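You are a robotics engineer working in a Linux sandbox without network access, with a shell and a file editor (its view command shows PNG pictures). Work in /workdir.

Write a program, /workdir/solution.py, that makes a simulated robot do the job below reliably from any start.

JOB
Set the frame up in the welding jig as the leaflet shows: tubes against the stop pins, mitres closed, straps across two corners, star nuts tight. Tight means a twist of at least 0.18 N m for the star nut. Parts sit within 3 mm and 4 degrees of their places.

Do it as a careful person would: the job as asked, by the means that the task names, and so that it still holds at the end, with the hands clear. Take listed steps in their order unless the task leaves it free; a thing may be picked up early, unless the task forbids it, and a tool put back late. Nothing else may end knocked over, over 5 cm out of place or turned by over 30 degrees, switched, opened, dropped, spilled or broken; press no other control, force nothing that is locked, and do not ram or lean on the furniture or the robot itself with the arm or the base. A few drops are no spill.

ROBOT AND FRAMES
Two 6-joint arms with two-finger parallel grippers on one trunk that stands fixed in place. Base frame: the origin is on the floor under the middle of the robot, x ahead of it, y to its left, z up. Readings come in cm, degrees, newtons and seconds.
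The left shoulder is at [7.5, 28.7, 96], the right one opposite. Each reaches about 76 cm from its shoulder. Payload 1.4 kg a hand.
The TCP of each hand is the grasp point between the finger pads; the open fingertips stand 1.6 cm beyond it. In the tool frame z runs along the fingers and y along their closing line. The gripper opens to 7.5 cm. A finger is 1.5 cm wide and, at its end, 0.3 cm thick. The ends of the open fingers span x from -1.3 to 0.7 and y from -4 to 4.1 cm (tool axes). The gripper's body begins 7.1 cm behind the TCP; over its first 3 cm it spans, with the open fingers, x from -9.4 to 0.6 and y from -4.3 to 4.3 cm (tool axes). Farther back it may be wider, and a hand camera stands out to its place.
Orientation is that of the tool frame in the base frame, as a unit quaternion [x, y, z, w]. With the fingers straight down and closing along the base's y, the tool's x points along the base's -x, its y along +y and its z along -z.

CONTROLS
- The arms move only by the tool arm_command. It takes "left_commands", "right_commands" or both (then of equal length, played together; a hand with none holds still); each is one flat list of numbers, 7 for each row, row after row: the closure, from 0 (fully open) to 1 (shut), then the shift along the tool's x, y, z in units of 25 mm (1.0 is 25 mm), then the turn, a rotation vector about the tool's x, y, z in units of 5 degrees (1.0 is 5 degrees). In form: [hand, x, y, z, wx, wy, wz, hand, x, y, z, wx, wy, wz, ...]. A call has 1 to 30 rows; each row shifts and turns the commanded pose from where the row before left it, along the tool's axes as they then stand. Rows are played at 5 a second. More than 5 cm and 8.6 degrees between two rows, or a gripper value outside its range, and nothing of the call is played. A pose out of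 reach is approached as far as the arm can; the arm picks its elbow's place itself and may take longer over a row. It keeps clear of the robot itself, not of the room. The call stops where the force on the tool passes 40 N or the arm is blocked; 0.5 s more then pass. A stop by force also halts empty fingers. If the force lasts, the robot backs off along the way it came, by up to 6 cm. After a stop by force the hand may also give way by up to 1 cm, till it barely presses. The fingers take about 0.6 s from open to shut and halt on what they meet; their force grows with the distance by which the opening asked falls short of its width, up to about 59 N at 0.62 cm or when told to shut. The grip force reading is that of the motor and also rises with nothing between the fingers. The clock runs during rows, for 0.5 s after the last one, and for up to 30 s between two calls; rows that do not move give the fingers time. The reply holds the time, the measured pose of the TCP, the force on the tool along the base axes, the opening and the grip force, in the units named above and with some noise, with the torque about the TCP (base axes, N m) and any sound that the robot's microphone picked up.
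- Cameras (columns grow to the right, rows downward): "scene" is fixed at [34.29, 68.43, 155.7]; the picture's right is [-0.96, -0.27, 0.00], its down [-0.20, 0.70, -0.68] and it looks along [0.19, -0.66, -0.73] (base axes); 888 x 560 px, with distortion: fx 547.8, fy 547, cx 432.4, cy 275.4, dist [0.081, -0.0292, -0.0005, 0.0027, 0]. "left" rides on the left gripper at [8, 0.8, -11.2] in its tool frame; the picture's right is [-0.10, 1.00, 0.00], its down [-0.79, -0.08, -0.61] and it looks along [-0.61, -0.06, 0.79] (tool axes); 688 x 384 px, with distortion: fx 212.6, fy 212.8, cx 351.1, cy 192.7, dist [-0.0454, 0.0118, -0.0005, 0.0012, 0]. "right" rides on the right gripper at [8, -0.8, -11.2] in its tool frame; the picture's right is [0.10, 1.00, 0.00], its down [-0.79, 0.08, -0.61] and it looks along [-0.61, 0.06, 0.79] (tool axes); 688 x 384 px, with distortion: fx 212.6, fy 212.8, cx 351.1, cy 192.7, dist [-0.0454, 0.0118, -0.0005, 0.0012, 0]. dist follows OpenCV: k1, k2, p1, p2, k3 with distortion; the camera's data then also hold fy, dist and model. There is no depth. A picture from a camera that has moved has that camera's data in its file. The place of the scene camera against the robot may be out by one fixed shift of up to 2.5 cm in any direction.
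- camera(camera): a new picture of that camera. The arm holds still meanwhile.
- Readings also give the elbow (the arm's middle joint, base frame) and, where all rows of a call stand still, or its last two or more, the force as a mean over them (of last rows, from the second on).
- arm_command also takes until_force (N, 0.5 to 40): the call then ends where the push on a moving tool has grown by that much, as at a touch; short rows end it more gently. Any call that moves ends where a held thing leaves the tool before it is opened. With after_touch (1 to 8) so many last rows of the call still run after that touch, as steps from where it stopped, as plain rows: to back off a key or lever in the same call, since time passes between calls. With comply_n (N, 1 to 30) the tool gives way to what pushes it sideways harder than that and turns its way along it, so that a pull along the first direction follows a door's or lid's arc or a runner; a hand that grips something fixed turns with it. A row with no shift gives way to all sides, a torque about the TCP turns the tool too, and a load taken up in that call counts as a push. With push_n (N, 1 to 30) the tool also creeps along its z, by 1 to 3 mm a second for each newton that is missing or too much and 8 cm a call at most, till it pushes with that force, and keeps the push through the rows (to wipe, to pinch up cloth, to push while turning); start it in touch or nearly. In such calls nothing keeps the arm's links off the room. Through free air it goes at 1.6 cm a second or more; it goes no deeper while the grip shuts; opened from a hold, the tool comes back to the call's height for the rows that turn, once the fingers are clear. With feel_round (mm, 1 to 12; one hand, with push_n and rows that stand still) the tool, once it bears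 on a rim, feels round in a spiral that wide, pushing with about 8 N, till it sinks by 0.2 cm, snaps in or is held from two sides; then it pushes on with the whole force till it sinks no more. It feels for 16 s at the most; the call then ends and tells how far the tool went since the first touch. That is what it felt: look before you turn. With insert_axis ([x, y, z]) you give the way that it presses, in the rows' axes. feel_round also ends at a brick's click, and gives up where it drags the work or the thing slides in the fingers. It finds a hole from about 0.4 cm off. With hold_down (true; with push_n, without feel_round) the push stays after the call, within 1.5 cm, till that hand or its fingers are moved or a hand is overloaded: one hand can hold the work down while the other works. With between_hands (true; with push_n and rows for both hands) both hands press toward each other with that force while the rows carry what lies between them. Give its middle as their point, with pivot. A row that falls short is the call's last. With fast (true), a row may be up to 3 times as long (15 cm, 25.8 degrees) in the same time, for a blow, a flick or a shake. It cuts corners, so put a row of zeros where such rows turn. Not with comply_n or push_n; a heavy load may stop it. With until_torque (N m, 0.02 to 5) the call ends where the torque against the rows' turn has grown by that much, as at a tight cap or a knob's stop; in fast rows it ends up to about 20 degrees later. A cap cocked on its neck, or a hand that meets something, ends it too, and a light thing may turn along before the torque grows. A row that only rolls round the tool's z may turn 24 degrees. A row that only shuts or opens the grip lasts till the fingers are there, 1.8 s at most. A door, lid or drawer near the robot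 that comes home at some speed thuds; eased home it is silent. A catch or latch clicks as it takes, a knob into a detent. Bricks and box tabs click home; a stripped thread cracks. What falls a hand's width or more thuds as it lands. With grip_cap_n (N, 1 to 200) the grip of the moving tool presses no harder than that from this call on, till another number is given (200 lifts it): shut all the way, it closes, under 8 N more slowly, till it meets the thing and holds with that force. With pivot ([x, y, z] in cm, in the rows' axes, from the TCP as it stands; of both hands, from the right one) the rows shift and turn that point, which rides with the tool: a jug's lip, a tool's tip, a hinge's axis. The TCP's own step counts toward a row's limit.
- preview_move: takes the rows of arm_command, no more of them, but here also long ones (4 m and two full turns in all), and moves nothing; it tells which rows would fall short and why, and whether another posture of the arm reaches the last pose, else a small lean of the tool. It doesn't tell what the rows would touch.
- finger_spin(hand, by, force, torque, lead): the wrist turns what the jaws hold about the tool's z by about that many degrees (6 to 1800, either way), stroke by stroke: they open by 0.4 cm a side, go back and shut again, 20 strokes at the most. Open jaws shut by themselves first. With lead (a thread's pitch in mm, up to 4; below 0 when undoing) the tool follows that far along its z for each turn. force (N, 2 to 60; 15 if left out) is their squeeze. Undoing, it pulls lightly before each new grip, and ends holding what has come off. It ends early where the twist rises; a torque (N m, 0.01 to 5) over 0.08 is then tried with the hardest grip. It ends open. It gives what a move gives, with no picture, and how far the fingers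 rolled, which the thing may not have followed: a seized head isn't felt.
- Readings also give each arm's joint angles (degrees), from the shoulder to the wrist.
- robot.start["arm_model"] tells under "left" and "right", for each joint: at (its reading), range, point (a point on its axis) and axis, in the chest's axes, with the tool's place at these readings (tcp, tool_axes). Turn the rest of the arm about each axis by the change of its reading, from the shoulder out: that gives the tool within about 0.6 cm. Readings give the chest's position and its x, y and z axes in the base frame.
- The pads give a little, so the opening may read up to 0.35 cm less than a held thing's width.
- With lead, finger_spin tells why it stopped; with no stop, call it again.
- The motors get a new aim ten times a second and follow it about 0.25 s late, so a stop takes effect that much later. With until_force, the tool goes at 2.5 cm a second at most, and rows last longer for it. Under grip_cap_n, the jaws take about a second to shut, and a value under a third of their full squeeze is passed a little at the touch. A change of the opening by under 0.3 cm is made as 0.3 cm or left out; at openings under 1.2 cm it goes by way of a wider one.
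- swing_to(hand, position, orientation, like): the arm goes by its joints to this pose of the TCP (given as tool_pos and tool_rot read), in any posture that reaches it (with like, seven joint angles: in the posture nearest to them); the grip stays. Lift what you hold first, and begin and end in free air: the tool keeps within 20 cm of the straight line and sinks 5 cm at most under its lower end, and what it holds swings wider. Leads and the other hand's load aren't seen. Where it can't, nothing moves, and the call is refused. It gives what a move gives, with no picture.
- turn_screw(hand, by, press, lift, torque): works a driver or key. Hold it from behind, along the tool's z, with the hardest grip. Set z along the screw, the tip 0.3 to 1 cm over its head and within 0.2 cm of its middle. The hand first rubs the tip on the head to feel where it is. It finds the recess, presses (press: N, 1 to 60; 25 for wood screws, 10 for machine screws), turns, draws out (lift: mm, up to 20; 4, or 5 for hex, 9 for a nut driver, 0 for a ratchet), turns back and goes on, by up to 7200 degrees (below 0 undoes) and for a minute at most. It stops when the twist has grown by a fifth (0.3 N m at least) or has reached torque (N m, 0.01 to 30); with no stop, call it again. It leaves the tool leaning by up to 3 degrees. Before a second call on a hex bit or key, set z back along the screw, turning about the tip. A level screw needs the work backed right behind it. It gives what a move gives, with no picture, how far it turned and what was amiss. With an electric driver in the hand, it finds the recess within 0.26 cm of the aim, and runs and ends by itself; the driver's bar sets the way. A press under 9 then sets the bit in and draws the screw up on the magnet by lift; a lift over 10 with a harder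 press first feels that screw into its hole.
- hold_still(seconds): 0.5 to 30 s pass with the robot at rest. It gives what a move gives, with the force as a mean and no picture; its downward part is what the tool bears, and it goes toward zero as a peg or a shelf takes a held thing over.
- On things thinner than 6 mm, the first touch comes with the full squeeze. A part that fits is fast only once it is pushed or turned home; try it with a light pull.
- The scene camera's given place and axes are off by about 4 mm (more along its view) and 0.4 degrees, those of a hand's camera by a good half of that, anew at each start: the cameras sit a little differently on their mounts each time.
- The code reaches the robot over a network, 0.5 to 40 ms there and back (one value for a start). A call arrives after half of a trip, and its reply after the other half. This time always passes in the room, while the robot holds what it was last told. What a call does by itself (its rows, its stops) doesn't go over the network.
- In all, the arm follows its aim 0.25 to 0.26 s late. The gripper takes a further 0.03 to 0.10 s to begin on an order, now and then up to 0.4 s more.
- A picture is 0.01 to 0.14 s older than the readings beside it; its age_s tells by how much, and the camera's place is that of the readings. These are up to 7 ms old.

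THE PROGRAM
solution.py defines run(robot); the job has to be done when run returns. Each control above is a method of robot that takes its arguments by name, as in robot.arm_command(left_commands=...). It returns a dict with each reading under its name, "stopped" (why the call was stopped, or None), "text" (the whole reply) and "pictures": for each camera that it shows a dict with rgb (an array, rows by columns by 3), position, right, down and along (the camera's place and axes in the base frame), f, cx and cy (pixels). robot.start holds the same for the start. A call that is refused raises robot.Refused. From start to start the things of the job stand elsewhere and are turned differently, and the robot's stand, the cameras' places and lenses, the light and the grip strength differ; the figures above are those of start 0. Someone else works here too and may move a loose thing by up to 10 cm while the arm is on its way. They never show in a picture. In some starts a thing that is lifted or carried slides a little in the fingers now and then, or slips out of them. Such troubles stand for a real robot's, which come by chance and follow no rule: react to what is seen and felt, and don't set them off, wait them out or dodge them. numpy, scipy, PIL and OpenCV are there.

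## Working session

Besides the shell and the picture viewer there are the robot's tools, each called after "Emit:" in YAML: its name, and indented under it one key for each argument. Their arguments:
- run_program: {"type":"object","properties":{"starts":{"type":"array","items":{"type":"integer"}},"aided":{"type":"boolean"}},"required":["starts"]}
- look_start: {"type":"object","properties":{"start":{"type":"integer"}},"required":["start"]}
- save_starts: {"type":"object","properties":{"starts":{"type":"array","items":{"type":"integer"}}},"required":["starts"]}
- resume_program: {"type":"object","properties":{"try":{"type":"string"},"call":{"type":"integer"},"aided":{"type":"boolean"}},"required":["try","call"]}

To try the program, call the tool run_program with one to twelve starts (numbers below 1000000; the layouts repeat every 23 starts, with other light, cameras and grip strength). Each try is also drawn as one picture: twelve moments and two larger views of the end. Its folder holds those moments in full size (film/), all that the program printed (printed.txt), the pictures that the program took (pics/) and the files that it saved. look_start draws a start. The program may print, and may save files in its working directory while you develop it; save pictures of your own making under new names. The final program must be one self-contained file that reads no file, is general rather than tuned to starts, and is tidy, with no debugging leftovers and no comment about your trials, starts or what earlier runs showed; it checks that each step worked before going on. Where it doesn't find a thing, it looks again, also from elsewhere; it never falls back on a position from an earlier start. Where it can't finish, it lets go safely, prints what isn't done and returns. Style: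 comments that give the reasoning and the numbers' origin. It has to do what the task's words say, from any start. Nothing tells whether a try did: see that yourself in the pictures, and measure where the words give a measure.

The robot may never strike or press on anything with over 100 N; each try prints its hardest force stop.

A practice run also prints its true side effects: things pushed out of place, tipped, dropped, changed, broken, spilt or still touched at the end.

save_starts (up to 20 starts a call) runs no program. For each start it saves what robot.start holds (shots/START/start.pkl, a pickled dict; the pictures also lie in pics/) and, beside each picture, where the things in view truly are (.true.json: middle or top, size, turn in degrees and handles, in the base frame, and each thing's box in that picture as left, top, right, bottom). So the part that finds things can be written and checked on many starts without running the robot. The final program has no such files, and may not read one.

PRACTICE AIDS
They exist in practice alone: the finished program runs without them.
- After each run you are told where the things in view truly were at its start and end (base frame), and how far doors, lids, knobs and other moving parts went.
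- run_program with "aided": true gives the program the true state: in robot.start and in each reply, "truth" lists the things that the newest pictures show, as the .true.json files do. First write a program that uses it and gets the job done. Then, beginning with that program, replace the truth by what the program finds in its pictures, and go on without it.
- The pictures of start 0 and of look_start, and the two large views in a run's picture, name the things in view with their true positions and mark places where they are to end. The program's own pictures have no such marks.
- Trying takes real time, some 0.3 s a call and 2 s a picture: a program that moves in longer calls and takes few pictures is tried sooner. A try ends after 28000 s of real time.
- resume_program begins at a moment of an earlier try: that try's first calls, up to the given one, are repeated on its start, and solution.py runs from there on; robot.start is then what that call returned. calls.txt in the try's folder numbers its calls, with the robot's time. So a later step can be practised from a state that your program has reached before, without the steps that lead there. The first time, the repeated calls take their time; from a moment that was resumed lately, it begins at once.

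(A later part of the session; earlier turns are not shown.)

```bash
cd /workdir && wc -l solution.py && cat dev/build.sh && awk 'length>124{print NR": "length}' solution.py && sed -n 1,140p solution.py
```

```text
2223 solution.py
#!/bin/bash
# build.sh [main-file]: library + spy + given main (or the real one, without the debug lines)
cd /workdir
if [ -n "$1" ]; then cat src/[0-8]*.py dev/spy.py "$@" > solution.py; else
python3 - <<'P'
import glob,re
parts=[''.join(l for l in open(f) if not l.rstrip().endswith('#DBG')).strip('\n') for f in sorted(glob.glob('src/*.py'))]
open('solution.py','w').write('\n\n\n'.join(parts)+'\n')
P
fi
cat src/[0-8]*.py > dev/lib.py
python3 -m py_compile solution.py
261: 128
872: 131
1334: 132
1585: 125
1940: 128
"""Sets a mitred frame up in the welding jig: pins, tubes, straps, star nuts.

Lengths are in cm and angles in degrees.  All places are given in the jig's frame: its
origin is on the table under the plate's middle, x points away from the yellow edge,
y to the left and z up.  The plate's grid of holes is the yardstick: every picture of a
hand camera that shows it corrects that arm's model.

The hand cameras first find the plate and the loose parts.  Then, in the leaflet's order, each
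part is planned for (with rests for a new grip where one grip cannot serve), taken, put in and
measured where it lies.  After any trouble the hand is emptied and the bench is searched again.
"""
from collections import namedtuple

import cv2
import numpy as np
from scipy import ndimage
from scipy.linalg import block_diag
from scipy.spatial import ConvexHull
from scipy.spatial.transform import Rotation

DEG = np.pi / 180
UP = np.array([0.0, 0.0, 1.0])


class Trouble(Exception):
    """A step did not go as planned; the caller looks again and tries anew."""


class Stopped(Trouble):
    """The robot ended a move early."""


# ---------------------------------------------------------------- poses

def turn(axis, angle):
    """Rotation matrices about the x, y or z axis (0, 1, 2), for any array of angles."""
    c, s = np.cos(np.multiply(angle, DEG)), np.sin(np.multiply(angle, DEG))
    i, j = (axis + 1) % 3, (axis + 2) % 3
    R = np.zeros(np.shape(angle) + (3, 3))
    R[..., axis, axis], R[..., i, i], R[..., j, j], R[..., i, j], R[..., j, i] = 1, c, c, -s, s
    return R


def pose(R=np.eye(3), p=(0, 0, 0)):
    T = np.zeros(np.broadcast_shapes(np.shape(R)[:-2], np.shape(p)[:-1]) + (4, 4))
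    T[..., :3, :3], T[..., :3, 3], T[..., 3, 3] = R, p, 1
    return T


def inverse(T):
    return np.linalg.inv(T)


def apply(T, points):
    """Points carried by a pose; for an array of poses, all the points by each."""
    shift = T[:3, 3] if T.ndim == 2 else T[..., None, :3, 3]
    return np.asarray(points) @ np.swapaxes(T[..., :3, :3], -1, -2) + shift


def shifted(T, shift):
    return pose(T[..., :3, :3], T[..., :3, 3] + shift)


def nudged(T, step):
    """T shifted by step[:3] and turned about its own origin by the rotation vector step[3:]."""
    R = cv2.Rodrigues(np.asarray(step[3:], float) * DEG)[0]
    return pose(R @ T[:3, :3], T[:3, 3] + step[:3])


def gap(A, B):
    """The step that nudges A onto B."""
    spin = Rotation.from_matrix(B[:3, :3] @ A[:3, :3].T).as_rotvec(degrees=True)
    return np.r_[B[:3, 3] - A[:3, 3], spin]


def norm(v):
    return np.linalg.norm(v, axis=-1)


def unit(v):
    return v / np.maximum(norm(v), 1e-9)[..., None]


def most_like(poses, T):
    """The pose that is turned least from T."""
    return poses[(poses[:, :3, :3] * T[:3, :3]).sum((1, 2)).argmax()]


def heading(v):
    return np.degrees(np.arctan2(v[1], v[0]))


def wrap(angle, period=360):
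    return (angle + period / 2) % period - period / 2


def flat(x, y, z, yaw=0.0):
    return pose(turn(2, yaw), (x, y, z))


def circle(count):
    """Unit vectors evenly round the z axis."""
    return turn(2, np.arange(count) * 360 / count)[:, :, 0]


def pointing(yaw, lean=0.0, toward=0.0):
    """Fingers down, turned by yaw, then their tips swung out by lean toward a heading."""
    return turn(2, toward) @ turn(1, -lean) @ turn(2, yaw - toward) @ turn(1, 180)


def eased(count):
    """Shares of a way, the last being 1, in steps that are half as long at both ends."""
    share = np.arange(1, count + 1) / count
    return 0.5 * share + 0.5 * share ** 2 * (3 - 2 * share)


def slopes(function, count, step=1e-3):
    """A function's value at zero and its Jacobian there."""
    value = function(np.zeros(count))
    return value, np.stack([(function(e) - value) / step for e in np.eye(count) * step], -1)


# ---------------------------------------------------------------- the jig and its parts

SQUARE = [(1, 1), (-1, 1), (-1, -1), (1, -1)]


def at_height(outline, z):
    return np.c_[outline, np.full(len(outline), z)]


def planes_round(corners):
    """The faces of the corners' convex hull, as rows of outward normal and offset."""
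    return np.unique(ConvexHull(corners).equations.round(4), axis=0)


def rounded(length, width, radius):
    arcs = circle(16)[:, :2].reshape(4, 4, 2)
    arcs = np.concatenate([arcs, np.roll(arcs, -1, 0)[:, :1]], 1)
    middles = np.multiply(SQUARE, (length / 2 - radius, width / 2 - radius))
```

```bash
cd /workdir && for n in 261 872 1334 1585 1940; do sed -n "$((n-2)),$((n+2))p" solution.py; echo ----; done; grep -n "def check_hold\|def lower\|def rise\|def resists" solution.py; cat dev/ed.py
```

```text
STRAP = Kind("strap", 2, "yellow", [Prism(BAR, -0.5, 0.5)], [Face(BAR, 0.5, [(0.48, 0.5)])], 180, weight=1.5, bore=0.48)
NUT = Kind("star nut", 2, "black", [Prism(STAR, -0.05, 1.05), Prism(circle(12) * 1.04, -1.05, -0.05)],
           [Face(STAR, 1.05, [(0.38, 1.05), (0.66, 1.05)]), Face(STAR, 0.05, [(0.38, 1.05), (1.04, 1.05)], 180)], 60, bore=0.66)
HOLDER = Kind("pin holder", 1, "green", [Prism(rounded(20.8, 5.6, 0.6), -1.2, 1.2)], period=180)
PLATE = Kind("plate", 1, "grey", [Prism(rounded(2 * PLATE_HALF[0], 2 * PLATE_HALF[1], 0.3), PLATE_UNDERSIDE, PLATE_TOP)])
----
    for wide, reaches, keep in (((10, 7), (6, 3), 5), ((), (3, 2, 2), 1)):
        # The guesses for what has fallen over are rougher.
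        found = [(fit_part(best, part, others, prior, wide * bool(prior is TUMBLED or part.T[2, 2] < -0.9) + reaches), prior, best)
                 for part, prior, best in found if best]
        found = [(part, prior, best) for part, prior, best in found
----
        for width in np.unique(self.grips.width):
            chosen = np.isfinite(self.cost).any(0) & (self.grips.width == width)[:, None]
            self.room[chosen] = [relief.room(apply(T, points)) for points in [hand_points(width + 0.6)] for T in self.tools[chosen]]
        self.cost += np.interp(self.room, (-0.2, 0, 0.2, 0.4, 0.6, 1.0), (1e6, 1.5, 0.7, 0.35, 0.15, 0))

----
                guesses = [(T, prior) for T, prior in guesses
                           if not self.backdrop[tuple(Relief.cells(T[:3, 3]))] and T[0, 3] > self.area[0, 0]]
                part = seek(views, kind, others, guesses + [guess[1:] for guess in self.likely if guess[0] is kind], caution)
                if part is None:
                    break
----
        if self.kind is not NUT:
            return [(self.T, RESTING)]
        return [(flat(*self.T[:2, 3], z, yaw), ON_STUD) for z in np.linspace(NUT_SEATED, NUT_STARTED, 3) for yaw in (0, 20, 40)]


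----
1704:    def check_hold(self, arm):
1788:    def lower(self, arm, goal, aside=0):
1833:    def rise(self, arm):
2128:    def resists(self, arm, hand, turned):
def sub(path,*pairs):
    path='/workdir/src/'+path if not path.startswith('/') else path
    s=open(path).read()
    for a,b in zip(pairs[::2],pairs[1::2]):
        assert s.count(a)==1,(path,s.count(a),a)
        s=s.replace(a,b)
    open(path,'w').write(s)
def between(path,first,last,new):
    """replace from the start of text first up to (not including) text last"""
    path='/workdir/src/'+path
    s=open(path).read(); assert s.count(first)==1,(s.count(first),first); i=s.index(first); j=s.index(last,i+1) if last else len(s)
    open(path,'w').write(s[:i]+new+s[j:])
```

```bash
cd /workdir && sed -n 1380,1800p solution.py
```

```text
            for stop in unmeasured:
                stop.measure(relief)
        if cost < 2.2:          # no detour can be cheaper than this
            break
    return cost, legs


def resting_places(kind, relief, bench):
    """Poses at which a part can be put down for a new grip: bench holds the spots to choose from."""
    if kind is PIN:
        turns = pose(turn(2, np.arange(0, 360, 30)) @ turn(1, 90), 1.24 * UP)
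        places = [flat(*hole + 1.2 * UP) for hole in HOLES if relief.room(hole[None] + 0.1 * UP) > 2]
    else:
        turns, places = pose(turn(2, np.arange(0, kind.period, 30)), -kind.bottom * UP), []
    for spot in bench:
        level = relief.under(spot)[0]
        T = shifted(turns, spot + level * UP)
        # On the plate a lying pin would roll into a hole.
        if level == 0 or (abs(level - PLATE_TOP) < 0.01 and kind is not PIN):
            places += list(T[relief.bears(apply(T, kind.points), level)])
    return places


# ---------------------------------------------------------------- keeping track of the bench

CLEARANCE = 2.0      # what hand and load keep over things on their way; the arm strays 1 cm at most


class Bench:
    """Both arms, and what they have seen on the bench."""

    def __init__(self, robot):
        self.arms = [Arm(robot, side) for side in ("left", "right")]
        self.parts = []                     # the loose things that rest somewhere, as last seen
        self.likely = []                    # where else they may be, as (kind, pose, prior)
        self.dropped = set()                # the kinds of which one may have fallen
        self.backdrop = np.zeros(grid((0, 0), Relief.REACH, 0, Relief.STEP).shape[:2], np.float32)
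        self.area = np.array([(-24.0, -58.0), (32.0, 64.0)])        # the arms' reach, till the bench's edges are seen
        self.busy = None                    # the arm that is over the bench
        self.surveyed = False
        self.chance = np.random.default_rng(0)

    def others(self, part=None):
        return JIG + [other for other in self.parts if other is not part]

    def forget(self, part):
        self.parts.remove(part)
        self.likely.append((part.kind, part.T, RESTING))

    def relief(self, without=None):
        """The bench as it is now.  Its outer 3 cm count as sunken, so that nothing is put there."""
        points = grid((0, 0), Relief.REACH, 0, Relief.STEP)[..., :2]
        sunken = ((points < self.area[0] + 3) | (points > self.area[1] - 3)).any(-1) & (self.backdrop == 0)
        return Relief(self.others(without), self.backdrop - np.float32(0.05) * sunken)

    def spots(self, step, z=0.0, inset=0.0):
        """A field of points over the bench."""
        return grid(self.area.mean(0), np.ptp(self.area, axis=0) / 2 - inset, z, step).reshape(-1, 3)

    # ---- getting about

    @staticmethod
    def waiting(arm):
        """Drawn in, raised and swivelled away from the other arm and the jig."""
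        return np.array([65.0 * arm.sign, 10, 85, 75, 0, 0])

    def park(self):
        if self.busy:
            self.travel(self.busy, self.waiting(self.busy))
            self.busy = None

    @staticmethod
    def headroom(arm, q, relief):
        """How far hand and load are over all within 2 cm of them, at any array of readings q.

        An empty hand may be searching, so it reckons with things as tall as the studs anywhere.
        """
        points = hand_points(max(arm.opening, arm.asked))[::3]
        if arm.load:
            points = np.vstack([points, apply(arm.load.T, arm.load.kind.points)])
        points = apply(arm.tool(q), points)
        return (points[..., 2] - np.maximum(relief.under(points)[..., -1], 0 if arm.load else STUD_TOP)).min(-1)

    @staticmethod
    def raised(way, rises, outward):
        """Readings with the hand so much higher and farther out, by shoulder and elbow.

        A folded arm's wrist keeps the hand's slant; a stretched arm draws back once it rises past 9 cm.
        """
        folded = ramp(way[:, 2], 100, 130)
        outward = outward - 0.7 * np.maximum(rises - 9, 0) * (1 - folded)
        goals = forward(way)[:, :3, 3] + rises[:, None] * UP + outward[:, None] * turn(2, way[:, 0])[..., 0]

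        def moved(steps):
            return way + steps @ np.eye(6)[1:3] - np.outer(folded * steps.sum(-1), np.eye(6)[3])

        for _ in range(4):
            miss, J = slopes(lambda s: forward(moved(s))[:, :3, 3] - goals, 2)
            across = J.swapaxes(1, 2)
            steps = np.linalg.solve(across @ J + 1e-3 * np.eye(2), across @ miss[..., None])[..., 0]
            way = np.clip(moved(-steps), JOINT_LOW + 1, JOINT_HIGH - 1)
        return way

    def travel(self, arm, q, opening=None):
        """Takes the hand to the readings q, no higher than need be, so that a load has not far to fall."""
        if not joint_room(q) > 0.2:
            raise Trouble(f"the {arm.side} arm cannot reach there")
        if self.busy is not arm:
            self.park()
            self.busy = arm
        # Stations lie about 2 cm apart (a degree moves the camera or a tube's end by 0.2 cm);
        # the way rises, and bulges out from the robot, by 1 cm at most from one to the next.
        step = gap(forward(arm.q), forward(q))
        count = int((norm(step[:3]) + 0.2 * norm(step[3:])) / 2) + 2
        way, relief = np.linspace(arm.q, q, count), self.relief()
        needs = shifts = np.zeros((2, count))
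        apart = abs(np.arange(count) - np.arange(count)[:, None])
        for _ in range(20):
            stations = self.raised(way, *shifts)
            lack = np.clip([CLEARANCE - self.headroom(arm, stations, relief), -arm.trunk_room(stations)], 0, 2)
            if lack.max() < 0.1:
                break
            needs = np.where(lack > 0, shifts + lack, needs)
            shifts = (needs[:, None] - np.maximum(apart - 1, 0)).max(-1)
        arm.sweep(*stations, q, opening=opening)

    # ---- looking

    def look(self, arm):
        """A picture, with its pose and the arm's model corrected by the holes that it shows."""
        view = arm.picture()
        things = self.others()[1:] + ([Part(arm.load.kind, arm.tool() @ arm.load.T)] if arm.load else [])
        rims = (HOLES[:, None] + HOLE_RADIUS * circle(6)).reshape(-1, 3)
        arm.learn(view, HOLES[in_sight(view, rims, things).reshape(-1, 6).mean(1) > 0.8])
        if arm.wood is None:
            arm.wood = wood_hue(view)
        view.tints = tint_maps(view, arm.wood)
        return view

    def viewpoints(self, arm, points):
        """Tool poses, drawn at random, that point at some of the points from free air."""
        count = 2500
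        yaw, lean, roll, distance = self.chance.uniform((-40, 0, -110, 8), (40, 50, 110, 32), (count, 4)).T
        aims = points[self.chance.integers(len(points), size=count)] + self.chance.normal(0, 3, (count, 3)) * (1, 1, 0)
        outward = heading((aims - arm.base[:3, 3]).T)
        R = pointing(outward + roll, lean, outward + yaw)
        T = pose(R, aims - R[..., 2] * distance[:, None])
        T = T[(arm.play(T) > 4) & (T[:, 2, 3] < 32)]
        return T[self.headroom(arm, arm.joints(T), self.relief()) > CLEARANCE]

    def look_at(self, arm, points, count, enough):
        """So many pictures, each of which adds most to the detail in which the points have been seen, up to enough."""
        def shown(cameras, points):
            seen = arm.field.sample(arm.field.free, arm.field.project(apply(inverse(cameras), points), pose()))
            return seen * detail(cameras[:, None, :3, 3], points)

        views, had = [], np.zeros(len(points))
        for _ in range(count):
            if len(T := self.viewpoints(arm, points)):
                cameras = T @ arm.lens()
                gain = np.maximum(np.minimum(shown(cameras, points), enough) - had, 0).sum(1)
                gain *= 1 + np.minimum(shown(cameras, HOLES).sum(1) / 50, 1)       # holes in sight fix the pose
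                self.travel(arm, arm.joints(T[gain.argmax()]), FULL_OPENING)
                views.append(self.look(arm))
                had = np.maximum(had, shown(views[-1].T[None], points)[0])
        return views

    def find_jig(self, arm):
        """Looks along the bench, from the middle of the arms' reach outward, till the plate is found."""
        self.park()
        self.busy = arm
        for x, y in ((46, 12), (46, 27), (46, -3), (56, 12), (38, 12), (46, 42), (46, -18)):
            outward = heading((x, y) - arm.mount[:2, 3])
            R = pointing(outward, np.arange(0, 60, 3), outward)
            q = arm.joints(pose(R, (x, y, TABLE_HEIGHT) - R @ (0, 0, 28)))
            arm.sweep(q[(joint_room(q) > 4).argmax()])
            if arm.anchor(arm.picture()):
                return
        raise Trouble("the jig's plate was not found")

    def find_bounds(self, views):
        """Finds the bench's near and left edge and the leaflet, by what is broad and not wooden."""
        points = grid((0, 0), Relief.REACH, 0, Relief.STEP)
        x, y, pale = points[:, 0, 0], points[0, :, 1], from_above(views, "grey", points, [])
        self.area[0, 0] = x[(np.median(pale[:, abs(y) < 45], 1) > 0.7) & (x < -13)].max(initial=self.area[0, 0])
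        self.area[1, 1] = y[(np.median(pale[abs(x) < 20], 0) > 0.7) & (y > 45)].min(initial=self.area[1, 1])
        # The leaflet stands behind the plate, is 27 cm high and leans back by 20 degrees.
        pale *= np.outer(x > PLATE_HALF[0] + 5, abs(y) < 35)
        broad = ndimage.maximum_filter(ndimage.uniform_filter(pale, 27) > 0.65, 21)
        self.backdrop = np.minimum(np.maximum.accumulate(broad).cumsum(0) * Relief.STEP * 2.7, 27).astype(np.float32)

    def missing(self):
        return [kind for kind in (HOLDER, LONG, SHORT, STRAP, NUT, PIN)
                for _ in range(kind.count - sum(part.kind is kind for part in self.parts))]

    def pick_out(self, views, middle, reach, caution=0.0):
        """Adds the missing things that the views show within reach of the middle."""
        for kind in dict.fromkeys(self.missing()):
            while kind in self.missing():
                others = self.others()
                guesses = (pin_guesses(views, others, middle, reach) if kind is PIN else
                           flat_guesses(views, kind, others, middle, reach, kind in self.dropped))
                # The leaflet's foot, its drawings and the robot's own slab look much like parts.
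                guesses = [(T, prior) for T, prior in guesses
                           if not self.backdrop[tuple(Relief.cells(T[:3, 3]))] and T[0, 3] > self.area[0, 0]]
                part = seek(views, kind, others, guesses + [guess[1:] for guess in self.likely if guess[0] is kind], caution)
                if part is None:
                    break
                self.parts.append(part)

    def review(self, views):
        """Measures anew the things that the views show well, and forgets those that are gone."""
        for part in list(self.parts):
            sharp = [view for view in finest(views, part.place) if detail(view.T[:3, 3], part.place) > 5]
            seen = sharp and fit_either_way(sharp, part, self.others(part))
            if seen and seen.seen > len(part.kind.prisms[0].outline):
                if is_there(seen):
                    part.T = seen.T
                else:
                    self.forget(part)

    def look_over(self, points, count, enough):
        """So many pictures of the points, each point by the arm whose shoulder is nearer."""
        nearer = np.argmin([norm(points - arm.base[:3, 3]) for arm in self.arms], 0)
        views = []
        for arm in sorted(self.arms, key=lambda arm: arm is not self.busy):
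            own = points[nearer == self.arms.index(arm)]
            views += self.look_at(arm, own, round(count * len(own) / len(points)), enough)
        return views

    def search(self, place):
        """Looks round a place, then farther and farther, till nothing is missing.

        A thing is moved by 10 cm at most and seldom bounces farther, so that much is searched
        first, and twice.  While there are more pictures to come, only a clear fit is believed.
        """
        spots, views = self.spots(2, 1.5, 2), []
        for reach, count, caution in ((13, 3, 0.15), (13, 3, 0.1), (26, 6, 0.05), (130, 14, 0)):
            near = spots[norm(spots[:, :2] - place[:2]) < reach]
            if len(near):
                views += self.look_over(near, count, 7)
                self.review(views)
                if reach > 13:          # what does not lie flat near by may have been knocked anywhere
                    self.dropped |= set(self.missing())
                self.pick_out(views, (near.max(0) + near.min(0))[:2] / 2, np.ptp(near, axis=0)[:2] / 2 + 12, caution)
                if not self.missing():
                    return

    def survey(self):
        """Finds the jig with both arms, and all that lies on the bench."""
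        views, self.busy = [], None
        for arm in self.arms:
            arm.swing(self.waiting(arm))
        for arm in self.arms:
            if arm.base is arm.mount:
                self.find_jig(arm)
                views.append(self.look(arm))
            # Holes that are seen from several sides settle the arm's model; then comes its half of the bench.
            views += self.look_at(arm, HOLES, 2, 9)
            self.find_bounds(views)
            points = self.spots(3, 1.5, 2)
            views += self.look_at(arm, points[(arm.sign * points[:, 1] > 10) & (abs(points[:, 1]) < 52)], 5, 5)
        self.find_bounds(views)
        middle, reach = self.area.mean(0), np.ptp(self.area, axis=0) / 2
        self.pick_out(views, middle, reach)
        if self.missing():
            self.pick_out(views + self.look_over(self.spots(3, 1.5, 2), 12, 7), middle, reach)
        self.surveyed = True


# ---------------------------------------------------------------- taking and putting

# Where to try for a hole: at the aim a few times, as each try lands about 1 mm off at random,
# then round it.  Rubbing circles are wider than any miss, since friction holds the part back.
PECKS, RUB = np.vstack([np.zeros((3, 3)), 0.25 * circle(4)]), np.vstack([0.4 * circle(8), 0.2 * circle(6), 0 * UP])
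# The aim leads a sliding part by so much at most, which presses with some 2 N.
PUSH = np.array([0.7, 0.7, 0.5, 0, 0, 2.0])


def from_under_plate(part):
    """The plate stands on feet.  This shift takes what is lower than its top 6 mm clear of its edge."""
    points = apply(part.T, part.kind.points)
    if points[:, 2].min() < PLATE_TOP - 1 and not in_plate(part.T):
        points = points[points[:, 2] < PLATE_TOP - 1]
        for shift in np.linspace(0, 4, 21)[:, None, None] * circle(8):
            clear = (abs(points + shift[:, None])[..., :2] - PLATE_HALF).max(-1).min(-1)
            if clear.max() > 0.6:
                return shift[clear.argmax()]
    return np.zeros(3)


def in_plate(T):
    """Whether a pin with this pose stands in one of the plate's holes."""
    return T[2, 2] > 0.9 and over_plate(T[:3, 3])


def dropped_onto(T, goal):
    """The pose that a flat thing takes when it is let go at T over its goal."""
    return flat(*T[:2, 3], goal[2, 3], heading(T[:3, 0]))


def offset(part, goal):
    """How far the worst corner of a part is from its place at the goal; a round part may be turned."""
    if part.kind in (PIN, NUT):
        return norm(apply(part.T, (0 * UP, UP)) - apply(goal, (0 * UP, UP))).max()
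    corners = part.kind.prisms[0].corners
    return norm(apply(part.T, corners) - apply(goal @ GRIPS[part.kind].alike, corners)).max(-1).min()


class Hands(Bench):
    """Takes parts up and puts them down."""

    def sight(self, arm, part):
        """Looks at a part that the hand hovers over; returns it as the hand has to go for it."""
        view = self.look(arm)
        seen = (fit_part if part.put else fit_either_way)([view], part, self.others(part))
        if not is_there(seen):
            self.forget(part)
            raise Trouble(f"the {part.kind.name} is not where it should be")
        before, part.T = part.T, seen.T
        if before[:3, 2] @ seen.T[:3, 2] < 0:
            raise Trouble(f"the {part.kind.name} is the other way round")
        return Part(part.kind, seen.apparent)

    def check_hold(self, arm):
        """The pads give by up to 3.5 mm; any other opening means a wrong grip or none."""
        if abs(arm.opening - arm.load.width) > 0.45:
            raise Trouble(f"the fingers stand {arm.opening} cm apart, which does not fit a {arm.load.kind.name}")

    def inspect(self, arm):
        """Measures how the load sits in the fingers."""
        view, load = self.look(arm), arm.load
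        self.check_hold(arm)
        view.doubt, axes = np.zeros((6, 6)), view.tool[:3, :3]
        # One picture tells little of depth and tilt, so these stay near how it was gripped.  Only
        # a flat thing shows well enough how it has sagged about the closing line.
        gripped = Part(load.kind, view.tool @ load.gripped)
        prior = freedom((0.1, 0.03, load.depth_doubt), (0.4, 0.6 if load.kind in (PIN, NUT) else 2, 0.4), axes,
                        apply(view.tool, PAD) - gripped.place)
        seen = fit_part([view], gripped, [], prior, (4, 2.5, 2) if load.kind in (PIN, NUT) else (7, 4, 2.5, 2))
        load.T = inverse(view.tool) @ seen.T

    def grasp(self, arm, part, seen, grip):
        """Comes down on a part that has just been sighted and shuts the fingers on it."""
        grips = GRIPS[part.kind]
        T = most_like(grips.tools(seen)[0][grip], arm.tool())
        arm.settle(shifted(T, HOVER * UP), 0.2)
        arm.glide(T, 5)
        arm.settle(T, 0.15, tries=3)
        if arm.tool()[2, 3] - T[2, 3] > 0.5:
            raise Trouble(f"the fingers do not get down beside the {part.kind.name}")
        if abs(T[2, 1]) > 0.2:          # tilted fingers go deepest if the lower one slides on the ground
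            arm.glide(shifted(T, -0.5 * UP), 3, free=False)
        arm.grip(0)
        self.forget(part)
        held = inverse(arm.tool()) @ seen.T
        if grips.rolls[grip]:           # it rolls about the top edge that the upper finger has caught
            held = shifted(held @ pose(turn(0, np.degrees(np.arctan(held[1, 2] / held[1, 1])))), abs(T[2, 1]) * UP)
        held[1, 3] -= apply(held, grips.middle[grip] * UP)[1]
        load = arm.load = Part(part.kind, held)
        load.gripped, load.width, load.lifted = held, grips.width[grip], False
        load.depth_doubt = 0.25 if abs(T[2, 1]) > 0.1 else 0.07
        self.check_hold(arm)

    def lift(self, arm):
        """Raises the load by the hover's height, and checks that it has come along."""
        T = arm.tool()
        away = from_under_plate(Part(arm.load.kind, T @ arm.load.T))
        if away.any():
            T = shifted(T, away + 0.15 * UP)
            arm.glide(T, 3)
            arm.settle(T, 0.2, tries=3)
        T = shifted(T, HOVER * UP)
        arm.glide(T, 5, free=False)
        if T[2, 3] - arm.tool()[2, 3] > 1.8:
            raise Trouble(f"the {arm.load.kind.name} is caught")
        arm.load.lifted = True
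        self.inspect(arm)

    def bring(self, arm, goal, aside=0):
        """Carries the load to just over a goal."""
        self.travel(arm, arm.joints(arm.holding(goal, HOVER * UP + aside)))
        self.inspect(arm)

    def enter(self, arm, goal, depth):
        """Joins a pin and its hole, or a hole and its stud, which meet depth over the goal.

        What stays on the rim is rubbed round under 2 N.  An aim that is merely lower would bend
        the soft wrist and skid away, so each joint is given its own share of that push.
        """
        mouth = apply(arm.load.T, arm.load.kind.bottom * UP)
        for aside in PECKS:
            arm.settle(arm.holding(goal, (depth + 0.35) * UP + aside), 0.08, mouth)
            arm.glide(arm.holding(goal, (depth - 0.8) * UP + aside), 4, free=False)
            if arm.over(goal) > depth - 0.4:
                circles = arm.joints(arm.holding(goal, (depth - 0.4) * UP + aside + RUB))
                arm.follow(circles + give(arm.q, mouth, 2), free=False)
            if arm.over(goal) < depth - 0.4:
                arm.glide(arm.holding(goal, -0.3 * UP), 4, free=False)
                # The motors' readings miss how the arm bends under the push; the plate's holes show it.
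                self.look(arm)
                if arm.over(goal) < depth - 0.5:        # from there it drops the rest by itself
                    arm.load.lifted = False
                    return
            arm.glide(arm.holding(goal, (depth + 0.6) * UP + aside), 4, free=False)
            self.inspect(arm)
        raise Trouble(f"the {arm.load.kind.name} does not go in")

    def lower(self, arm, goal, aside=0):
        """Brings the load down past its neighbours till it rests."""
        arm.settle(arm.holding(goal, aside + 2.6 * UP), 0.12)
        arm.glide(arm.holding(goal, aside + 0.4 * UP), 4)
        for beyond in (0.3, 0.9):
            arm.glide(arm.holding(goal, aside - beyond * UP), 4, free=False)
            if arm.over(goal) < 0.2:
                break
        if arm.over(goal) > 0.7:        # the lowest thing that it could have met is 1 cm high
            raise Trouble(f"the {arm.load.kind.name} does not come to rest where it should")
        arm.load.lifted = False

    def slide_home(self, arm, goal):
```

```bash
cd /workdir && sed -n 1800,2224p solution.py
```

```text
    def slide_home(self, arm, goal):
        """Slides the resting load onto the goal, by what the camera shows of it and of the holes.

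        Friction holds it back against the soft arm, so the aim moves on while a miss remains.
        """
        ahead, kind = np.zeros(6), arm.load.kind
        for looks in range(5):
            view = self.look(arm)
            held = view.tool @ arm.load.T
            # Pushed against its neighbours, it may have risen; otherwise the plate tells its height best.
            likely = held if arm.over(goal) > 0.15 else dropped_onto(held, goal)
            seen = fit_part([view], Part(kind, likely), self.others(), freedom((0.12, 0.12, 0.07), (0.3, 0.3, 0.7)))
            arm.load.T = inverse(view.tool) @ nudged(held, gap(likely, seen.T) * (1, 1, 0, 0, 0, 1))
            for pushes in range(4):
                held = arm.tool() @ arm.load.T
                if offset(Part(kind, dropped_onto(held, goal)), goal) < 0.1 + 0.02 * looks and arm.over(goal) < 0.3:
                    if not pushes:
                        return
                    break
                if pushes or looks:
                    ahead = np.clip(ahead + 0.7 * gap(held, goal), -PUSH, PUSH * (1, 1, 0, 1, 1, 1))
                arm.glide(arm.holding(nudged(goal, ahead), -0.1 * UP), 3, free=False)

    def let_go(self, arm, opening):
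        """Takes the spring out of the arm, opens the fingers and rises."""
        arm.load = None
        arm.follow([arm.q], free=False)
        arm.grip(opening)
        T = arm.tool()
        if abs(T[2, 1]) > 0.7:          # the lower finger is under the part
            arm.glide(shifted(T, -2.5 * T[:3, 2]), 4)
        self.rise(arm)

    def rise(self, arm):
        """Straight up by the hover's height, or as much of it as the joints allow."""
        ways = shifted(arm.tool(), np.linspace(0, HOVER, 8)[:, None] * UP)
        arm.glide(ways[np.cumprod(joint_room(arm.joints(ways[1:])) > 0.5).sum()], 5)

    def release(self, arm, goal, opening):
        """Lets go of the load at its goal and measures where it lies."""
        held = arm.tool() @ arm.load.T
        part = Part(arm.load.kind, pose(goal[:3, :3], (*held[:2, 3], goal[2, 3])), put=True)
        self.let_go(arm, opening)
        self.parts.append(part)
        self.sight(arm, part)

    def topple(self, arm, T, level, opening):
        """Sets the load down on its edge with the tool turned as at T, and looks how it has fallen."""
        goal = T @ arm.load.T
        goal[2, 3] += level + 0.1 - apply(goal, arm.load.kind.points)[:, 2].min()
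        self.bring(arm, goal)
        self.lower(arm, goal)
        self.dropped.add(arm.load.kind)
        self.let_go(arm, opening)
        self.search(goal[:3, 3])

    def shove(self, part):
        """Pushes a part that no grip gets at toward the open, with the shut fingertips."""
        points, hand = apply(part.T, part.kind.points), hand_points(0)
        if part.kind is PIN and part.T[2, 2] < -0.9:        # one that stands on its head is pushed over by its shank
            points = points[points[:, 2] > part.place[2] + 2] - 1.5 * UP
        before, after, pushes = self.relief(), self.relief(part), []
        for _ in range(3000):
            arm, point = self.arms[self.chance.integers(2)], points[self.chance.integers(len(points))]
            way, roll, lean, yaw, length = self.chance.uniform((0, -115, 0, -40, 1.5), (360, 115, 60, 40, 5))
            way, outward = turn(2, way), heading(point - arm.base[:3, 3])
            ahead, aside, _ = ((points - point) @ way).T
            R, met = pointing(outward + roll, lean, outward + yaw), abs(aside) < 0.6
            start = point + (ahead[met].min() - 1.3) * way[:, 0] + (points[met, 2].min() + 0.7 - point[2]) * UP
            shifts = np.linspace(0, length, 4)[:, None] * way[:, 0]
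            tools = pose(R, start + shifts * (1 + 1.1 / length) - FINGERTIP * R[:, 2])
            if (arm.play([*tools, shifted(tools[0], HOVER * UP)]).min() > 2 and before.room(apply(tools[0], hand)) > 0.1
                    and after.room(apply(tools, hand)).min() >= 0):
                heights = after.under(points + shifts[:, None])
                cramped = (heights > points[:, 2, None] + 0.3).mean((1, 2)) + (heights[..., 0] < 0).mean(1)
                # The robot is toward -x; a push through the middle turns the part least.
                pushes.append((cramped[1:].mean() + 0.02 * shifts[-1, 0] + 0.01 * abs(aside.mean()), arm, tools))
        if not pushes:
            self.parts.remove(part)     # it may have been mistaken, so it is sought anew
            raise Trouble(f"no finger gets at the {part.kind.name}")
        _, arm, tools = min(pushes, key=lambda push: push[0])
        self.travel(arm, arm.joints(shifted(tools[0], HOVER * UP)), 0)
        self.look(arm)
        arm.settle(shifted(tools[0], HOVER * UP), 0.2)
        self.forget(part)
        self.dropped.add(part.kind)
        for T in (tools[0], tools[-1], tools[-2]):
            arm.glide(T, 3, free=False)
        self.rise(arm)
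        self.search(tools[-1, :3, 3])

    def lay_down(self, arm):
        """Puts a load that cannot go where it should on the nearest free spot of the bench."""
        load, relief = arm.load, self.relief()
        self.rise(arm)
        R = (arm.tool() @ load.T)[:3, :3]
        # It keeps the side down that is nearest to being so; a pin stands on its shank or lies.
        down = unit(R[2] * (1, 1, 0)) if load.kind is PIN and R[2, 2] < 0.7 else UP
        R = Rotation.align_vectors([UP], [R @ down])[0].as_matrix() @ R
        turns = pose(turn(2, np.arange(0, 360, 20)) @ R, -(load.kind.points @ R.T)[:, 2].min() * UP)
        goals = (pose(p=self.spots(3, 0, 7))[:, None] @ turns).reshape(-1, 4, 4)
        tools, opening = goals @ inverse(load.T), arm.opening + 1.2
        good = np.flatnonzero(np.minimum(arm.play(tools), arm.play(shifted(tools, HOVER * UP))) > 5)
        for k in good[np.argsort(norm(tools[good] - arm.tool())[:, :3].sum(1))]:
            hand = apply(shifted(tools[k], 0.5 * UP), hand_points(opening))
            if relief.bears(apply(goals[k], load.kind.points), 0) and relief.room(hand) > 0.5:
                self.bring(arm, goals[k])
                self.lower(arm, goals[k])
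                return self.release(arm, goals[k], opening)
        raise Trouble(f"there is no spot to put the {load.kind.name} down")

    def empty_hand(self):
        """Puts down what the working hand holds, and takes the hand out of what it was doing."""
        arm = self.busy
        if arm:
            load = arm.load
            if load and load.lifted and arm.grip(0) > 0.5:
                return self.lay_down(arm)
            if load:
                self.dropped.add(load.kind)
            self.let_go(arm, min(max(arm.opening, arm.asked, load.width if load else 0) + 0.8, FULL_OPENING))


# ---------------------------------------------------------------- the job

class Place:
    """Where a part belongs.

    A part with a depth is joined to a hole or stud so high over its pose.  A tube comes down
    aside of its pose, clear of the pins and of the tubes before it, and then slides home.
    """

    def __init__(self, name, kind, T, depth=None, aside=(0, 0, 0)):
        self.name, self.kind, self.T, self.depth, self.aside = name, kind, T, depth, np.array(aside)
        self.corrections, self.tight = 0, False

    def guesses(self):
        """The poses, with their priors, from which a part that is here will be found."""
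        if self.kind is not NUT:
            return [(self.T, RESTING)]
        return [(flat(*self.T[:2, 3], z, yaw), ON_STUD) for z in np.linspace(NUT_SEATED, NUT_STARTED, 3) for yaw in (0, 20, 40)]


# A nut slips 9 mm down its stud before the thread takes, and is then six turns off the strap.
NUT_SEATED, NUT_STARTED, THREAD_PITCH = PLATE_TOP + 4.02, PLATE_TOP + 4.78, 0.125
TWIST = 0.35            # N m; as the stop comes late the nut gets about 0.6, well over the 0.18 asked
PATIENCE = 14           # troubles after which the job is given up
STROKE = 170            # degrees that fit into one call


def leaflet_steps():
    """The places to fill, step by step, with the pins' holes as the leaflet's view from above shows them.

    The tubes are 2 cm square and the pins' heads 2.5 cm thick, so a tube's middle lies 2.25 cm inside its pins.
    """
    tube, strap = PLATE_TOP + 1, PLATE_TOP + 2.5
    return [
        [Place(f"stop pin at ({x}, {y})", PIN, flat(x, y, PLATE_TOP + 1.2), 2.0)
         for x, y in ((2.5, 12.5), (-2.5, 12.5), (-7.5, 7.5), (-7.5, -7.5))],
        [Place("left tube", SHORT, flat(0, 10.25, tube), aside=(0, -0.3, 0))],
        [Place("near tube", LONG, flat(-5.25, 0, tube, 90), aside=(0.25, -0.6, 0))],
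        [Place("far tube", LONG, flat(5.25, 0, tube, -90), aside=(0.2, -0.3, 0))],
        [Place("right tube", SHORT, flat(0, -10.25, tube, 180), aside=(0, -0.35, 0))],
        [Place(f"{side} strap", STRAP, flat(*stud, strap, 45), 2.7) for side, stud in zip(("left", "right"), STUDS)],
        [Place(f"{side} star nut", NUT, flat(*stud, NUT_STARTED), 0.95) for side, stud in zip(("left", "right"), STUDS)],
    ]


class Job(Hands):
    """Works through the leaflet's steps, always going by what was last seen."""

    def __init__(self, robot):
        super().__init__(robot)
        self.steps = leaflet_steps()
        self.places = sum(self.steps, [])
        self.likely = [(place.kind, *guess) for place in self.places for guess in place.guesses()]
        self.checked = None             # the stage at which the jig was last looked over
        self.troubles = 0
        self.attempt, self.mishaps = None, []       # the arm and the tool's pose being gone for, and those that failed

    def occupant(self, place):
        """The part that is at a place, or so near that it need not be lifted again."""
        for part in self.parts:
            if part.kind is place.kind:
                if offset(part, place.T) < (0.3 if part.kind is PIN else 1.0):
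                    return part

    def filled(self, place):
        """Parts are asked to be within 3 mm; half of that is aimed at, with more allowed after each try."""
        part = self.occupant(place)
        if not part or part.kind in (PIN, NUT) or any(nut.tight for nut in self.steps[-1]):
            return bool(part)           # these cannot be shifted, and what is clamped is not forced
        covered = place.kind in TUBES and any(self.occupant(strap) for strap in self.steps[-2])
        return offset(part, place.T) < 0.17 + 0.05 * place.corrections + 0.1 * covered

    # ---- placing

    def fill(self, places):
        """Does the first leg of the cheapest way to fill one of the places."""
        kind, ways = places[0].kind, []
        taken = [self.occupant(place) for place in self.places]
        if any(self.occupant(place) for place in places):
            places = [place for place in places if self.occupant(place)][:1]
            parts = [self.occupant(places[0])]
        else:
            parts = [part for part in self.parts if part.kind is kind and part not in taken]
            # One that has strayed onto the plate comes first, as it may be in the way of the others.
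            parts = [part for part in parts if over_plate(apply(part.T, kind.points)).any()
                     and part.place[2] > 1.3] or parts
        for part in parts:
            relief = self.relief(part)
            ways.append(plan_legs(self.arms, part, [place.T for place in places],
                                  lambda: resting_places(kind, relief, self.spots(6, 0, 5.5)), relief, self.mishaps))
        legs = min(ways, key=lambda way: way[0])[1]
        if legs:
            self.carry(legs[0], next((place for place in places if place.T is legs[0][3].part.T), None))
        elif parts[0] in taken:         # it stays as it is unless that is too far out
            places[0].corrections += 1
        else:
            self.shove(parts[0])
            self.troubles += 1

    def carry(self, leg, place):
        """Takes a part from one stop to the next, which is a place in the jig or only a rest."""
        start, which, grip, end = leg
        arm, part = self.arms[which], start.part
        taken, put = (stop.cost[which, grip].argmin() for stop in (start, end))
        self.attempt = arm, start.tools[grip, taken]
        self.travel(arm, arm.joints(shifted(start.tools[grip, taken], HOVER * UP)), start.opening(grip, taken))
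        seen = self.sight(arm, part)
        lies_near = place and self.occupant(place) is part
        if lies_near:
            if self.filled(place):
                return
            place.corrections += 1
        self.grasp(arm, part, seen, grip)
        T = arm.tool() if lies_near else end.tools[grip, put]
        goal, opening = most_like(end.part.T @ end.grips.alike, T @ arm.load.T), end.opening(grip, put)
        if not lies_near:
            self.lift(arm)
            self.attempt = arm, T
            if end.grips.topples[grip]:
                return self.topple(arm, T, goal[2, 3] + part.kind.bottom, opening)
            aside = place.aside if place else 0
            self.bring(arm, goal, aside)
            depth = place.depth if place else 2.0 * (part.kind is PIN and in_plate(goal))
            self.enter(arm, goal, depth) if depth else self.lower(arm, goal, aside)
        if place and place.kind not in (PIN, NUT):
            self.slide_home(arm, goal)
        self.release(arm, goal, opening)

    # ---- tightening

    def longest_stroke(self, nut):
        """An arm, the tool's pose at the start of its best clockwise stroke on the seated nut, and that stroke's arc.

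        Where upright fingers are out of reach, leaning ones go round the stud's axis.
        """
        grips, relief = GRIPS[NUT], self.relief(nut)
        T = grips.tools(Part(NUT, flat(*nut.place[:2], NUT_SEATED)))[0]
        T = np.tile(T[:, ::-1], (1, 2, 1, 1))
        step, strokes = 720 / T.shape[1], []
        roomy = np.array([relief.room(apply(row, hand_points(NUT_WIDTH + 1.8))) > 0.3 for row in T])
        for arm in self.arms:
            play = np.minimum(arm.play(T), arm.play(shifted(T, HOVER * UP)) + 2)
            even = abs(np.diff(arm.joints(T), axis=1)).max(-1) < 2.5 * step
            for least in (3, 5):
                good = roomy & (play > least)
                for poses, row in zip(T, good[:, 1:] & good[:, :-1] & even):
                    for run, in ndimage.find_objects(ndimage.label(row)[0]):
                        spare = max(run.stop - run.start - int(STROKE / step), 0)
                        first, last = run.start + spare // 2, run.stop - (spare + 1) // 2
                        arc, lean = (last - first) * step, np.degrees(np.arccos(-poses[0, 2, 2]))
                        # Nearly stretched, the arm wavers; so joint travel in hand is worth a shorter stroke.
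                        strokes.append((arc - lean + spare / 10 + 10 * least, arm, poses[first], arc))
        if not strokes:
            raise Trouble("no hand can turn the nut")
        return max(strokes, key=lambda stroke: stroke[0])[1:]

    def nut_height(self, arm, nut, place):
        """Measures how far a nut on its stud still is over the strap."""
        view = self.look(arm)
        seen = max((fit_part([view], Part(NUT, T), self.others(nut), prior) for T, prior in place.guesses()),
                   key=lambda part: part.share)
        if not is_there(seen):
            self.forget(nut)
            raise Trouble("the nut is not on its stud")
        nut.T = seen.T
        return seen.place[2] - NUT_SEATED

    def tighten(self, place):
        """Runs a nut down stroke by stroke till it resists."""
        nut = self.occupant(place)
        axis = pose(p=(*place.T[:2, 3], 0))
        nut.T[:2, 3] = axis[:2, 3]
        arm, start, arc = self.longest_stroke(nut)
        opening = NUT_WIDTH + 1.8

        def hand(turned, height):
            return shifted(axis @ pose(turn(2, -turned)) @ inverse(axis) @ start, np.multiply.outer(height, UP))

        self.travel(arm, arm.joints(hand(0, HOVER)), opening)
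        height = self.nut_height(arm, nut, place)
        arm.settle(hand(0, HOVER), 0.2)
        arm.glide(hand(0, height), 5)
        ahead, back = arc * eased(int(arc / 6.4) + 1), arc * (1 - eased(int(arc / 6.4) + 1))
        for _ in range(int(9 * 360 / arc)):         # six turns, and three in case the thread takes late
            arm.settle(hand(0, height), 0.25, tries=2)
            arm.grip(0)
            if abs(arm.opening - NUT_WIDTH) > 0.45:
                raise Trouble("the fingers do not close on the nut")
            height = max(height - THREAD_PITCH * arc / 360, 0)
            try:
                # The aim sinks 2 mm more than the thread does, which presses lightly for it to take.
                arm.follow(arm.joints(hand(ahead, height - 0.2)), free=False, until_torque=TWIST)
                turned = arc
            except Stopped:
                turned = wrap(heading(start[:3, 1]) - heading(arm.tool()[:3, 1]))
                if self.resists(arm, hand, turned):
                    self.let_go(arm, opening)
                    place.tight = self.nut_height(arm, nut, place) < 0.25
                    if not place.tight:
                        raise Trouble("the nut resists before it is down on the strap")
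                    return
            arm.grip(opening)
            arm.follow(arm.joints(hand(back[back < turned + 1], height)))
        raise Trouble("the nut does not get tight")

    def resists(self, arm, hand, turned):
        """Whether the gripped nut stands a steady twist, as the motors' torque shows it."""
        height = arm.tool()[2, 3] - hand(turned, 0)[2, 3]
        for ahead in range(3, 16, 2):
            arm.send([arm.joints(hand(turned + ahead, height))] * 4)
            twist = arm.reply[arm.side + "_ft_torque"][2]
            if twist > 0.45:        # the 0.18 asked, on top of what the joints' friction may add
                return True
        return False

    # ---- the whole

    def check_jig(self, stage):
        """Measures all that is in the jig anew from three sides, once at each stage; says whether it did."""
        if self.checked == stage:
            return False
        self.checked = stage
        self.review(self.look_over(np.array([place.T[:3, 3] for place in self.places]), 3, 10))
        return True

    def advance(self):
        """Does the next thing that is to be done; says whether there was one."""
        if not self.surveyed:
            self.survey()
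            return True
        for step in self.steps:
            if places := [place for place in step if not self.filled(place)]:
                kind = places[0].kind
                if kind in (STRAP, NUT) and self.check_jig(kind.name):      # these cover what is under them
                    return True
                if kind in self.missing():
                    self.search(np.zeros(3))
                    if kind in self.missing():
                        raise Trouble(f"a {kind.name} was not found")
                else:
                    self.fill(places)
                return True
        for place in self.steps[-1]:
            if not place.tight:
                self.tighten(place)
                return True
        return self.check_jig("end")

    def recover(self):
        """Gets the hand empty and clear, then looks what has become of the things near it."""
        if self.busy and self.surveyed:
            place = self.busy.tool()[:3, 3]
            self.empty_hand()
            self.search(place)

    def work(self):
        """Advances till all is done or patience is at an end, and recovers after each trouble."""
        upset = False
        for _ in range(80):             # twelve parts with up to four legs each, looks, tightening and second tries
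            try:
                if upset:
                    self.recover()
                    upset = False
                if not self.advance():
                    break
                self.attempt = None
            except (Trouble, ValueError) as trouble:        # a fit or a plan without a solution raises the latter
                print("Trouble:", trouble)
                upset, self.troubles = True, self.troubles + 1
                self.mishaps, self.attempt = self.mishaps + [self.attempt] * bool(self.attempt), None
            if self.troubles > PATIENCE:
                break

    def withdraw(self):
        """Takes the empty hands back to where they began."""
        for step in (self.empty_hand, self.park, lambda: [arm.swing(arm.home) for arm in self.arms]):
            try:
                step()
            except (Trouble, ValueError) as trouble:
                print("Trouble:", trouble)

    def done(self, place):
        """Whether a place was last seen filled within the 3 mm and 4 degrees that are asked."""
        part = self.occupant(place)
        if not part or part.kind in (PIN, NUT):
            return bool(part) and (part.kind is PIN or place.tight)
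        miss = gap(part.T, place.T)
        return norm(miss[:3]) < 0.3 and abs(wrap(miss[5], 180)) < 4

    def left_undone(self):
        return [place.name for place in self.places if not self.done(place)]


def run(robot):
    job = Job(robot)
    try:
        job.work()
    finally:
        job.withdraw()
        undone = job.left_undone()
        print("Not done: " + ", ".join(undone) if undone else "The frame is set up and both nuts are tight.")
```

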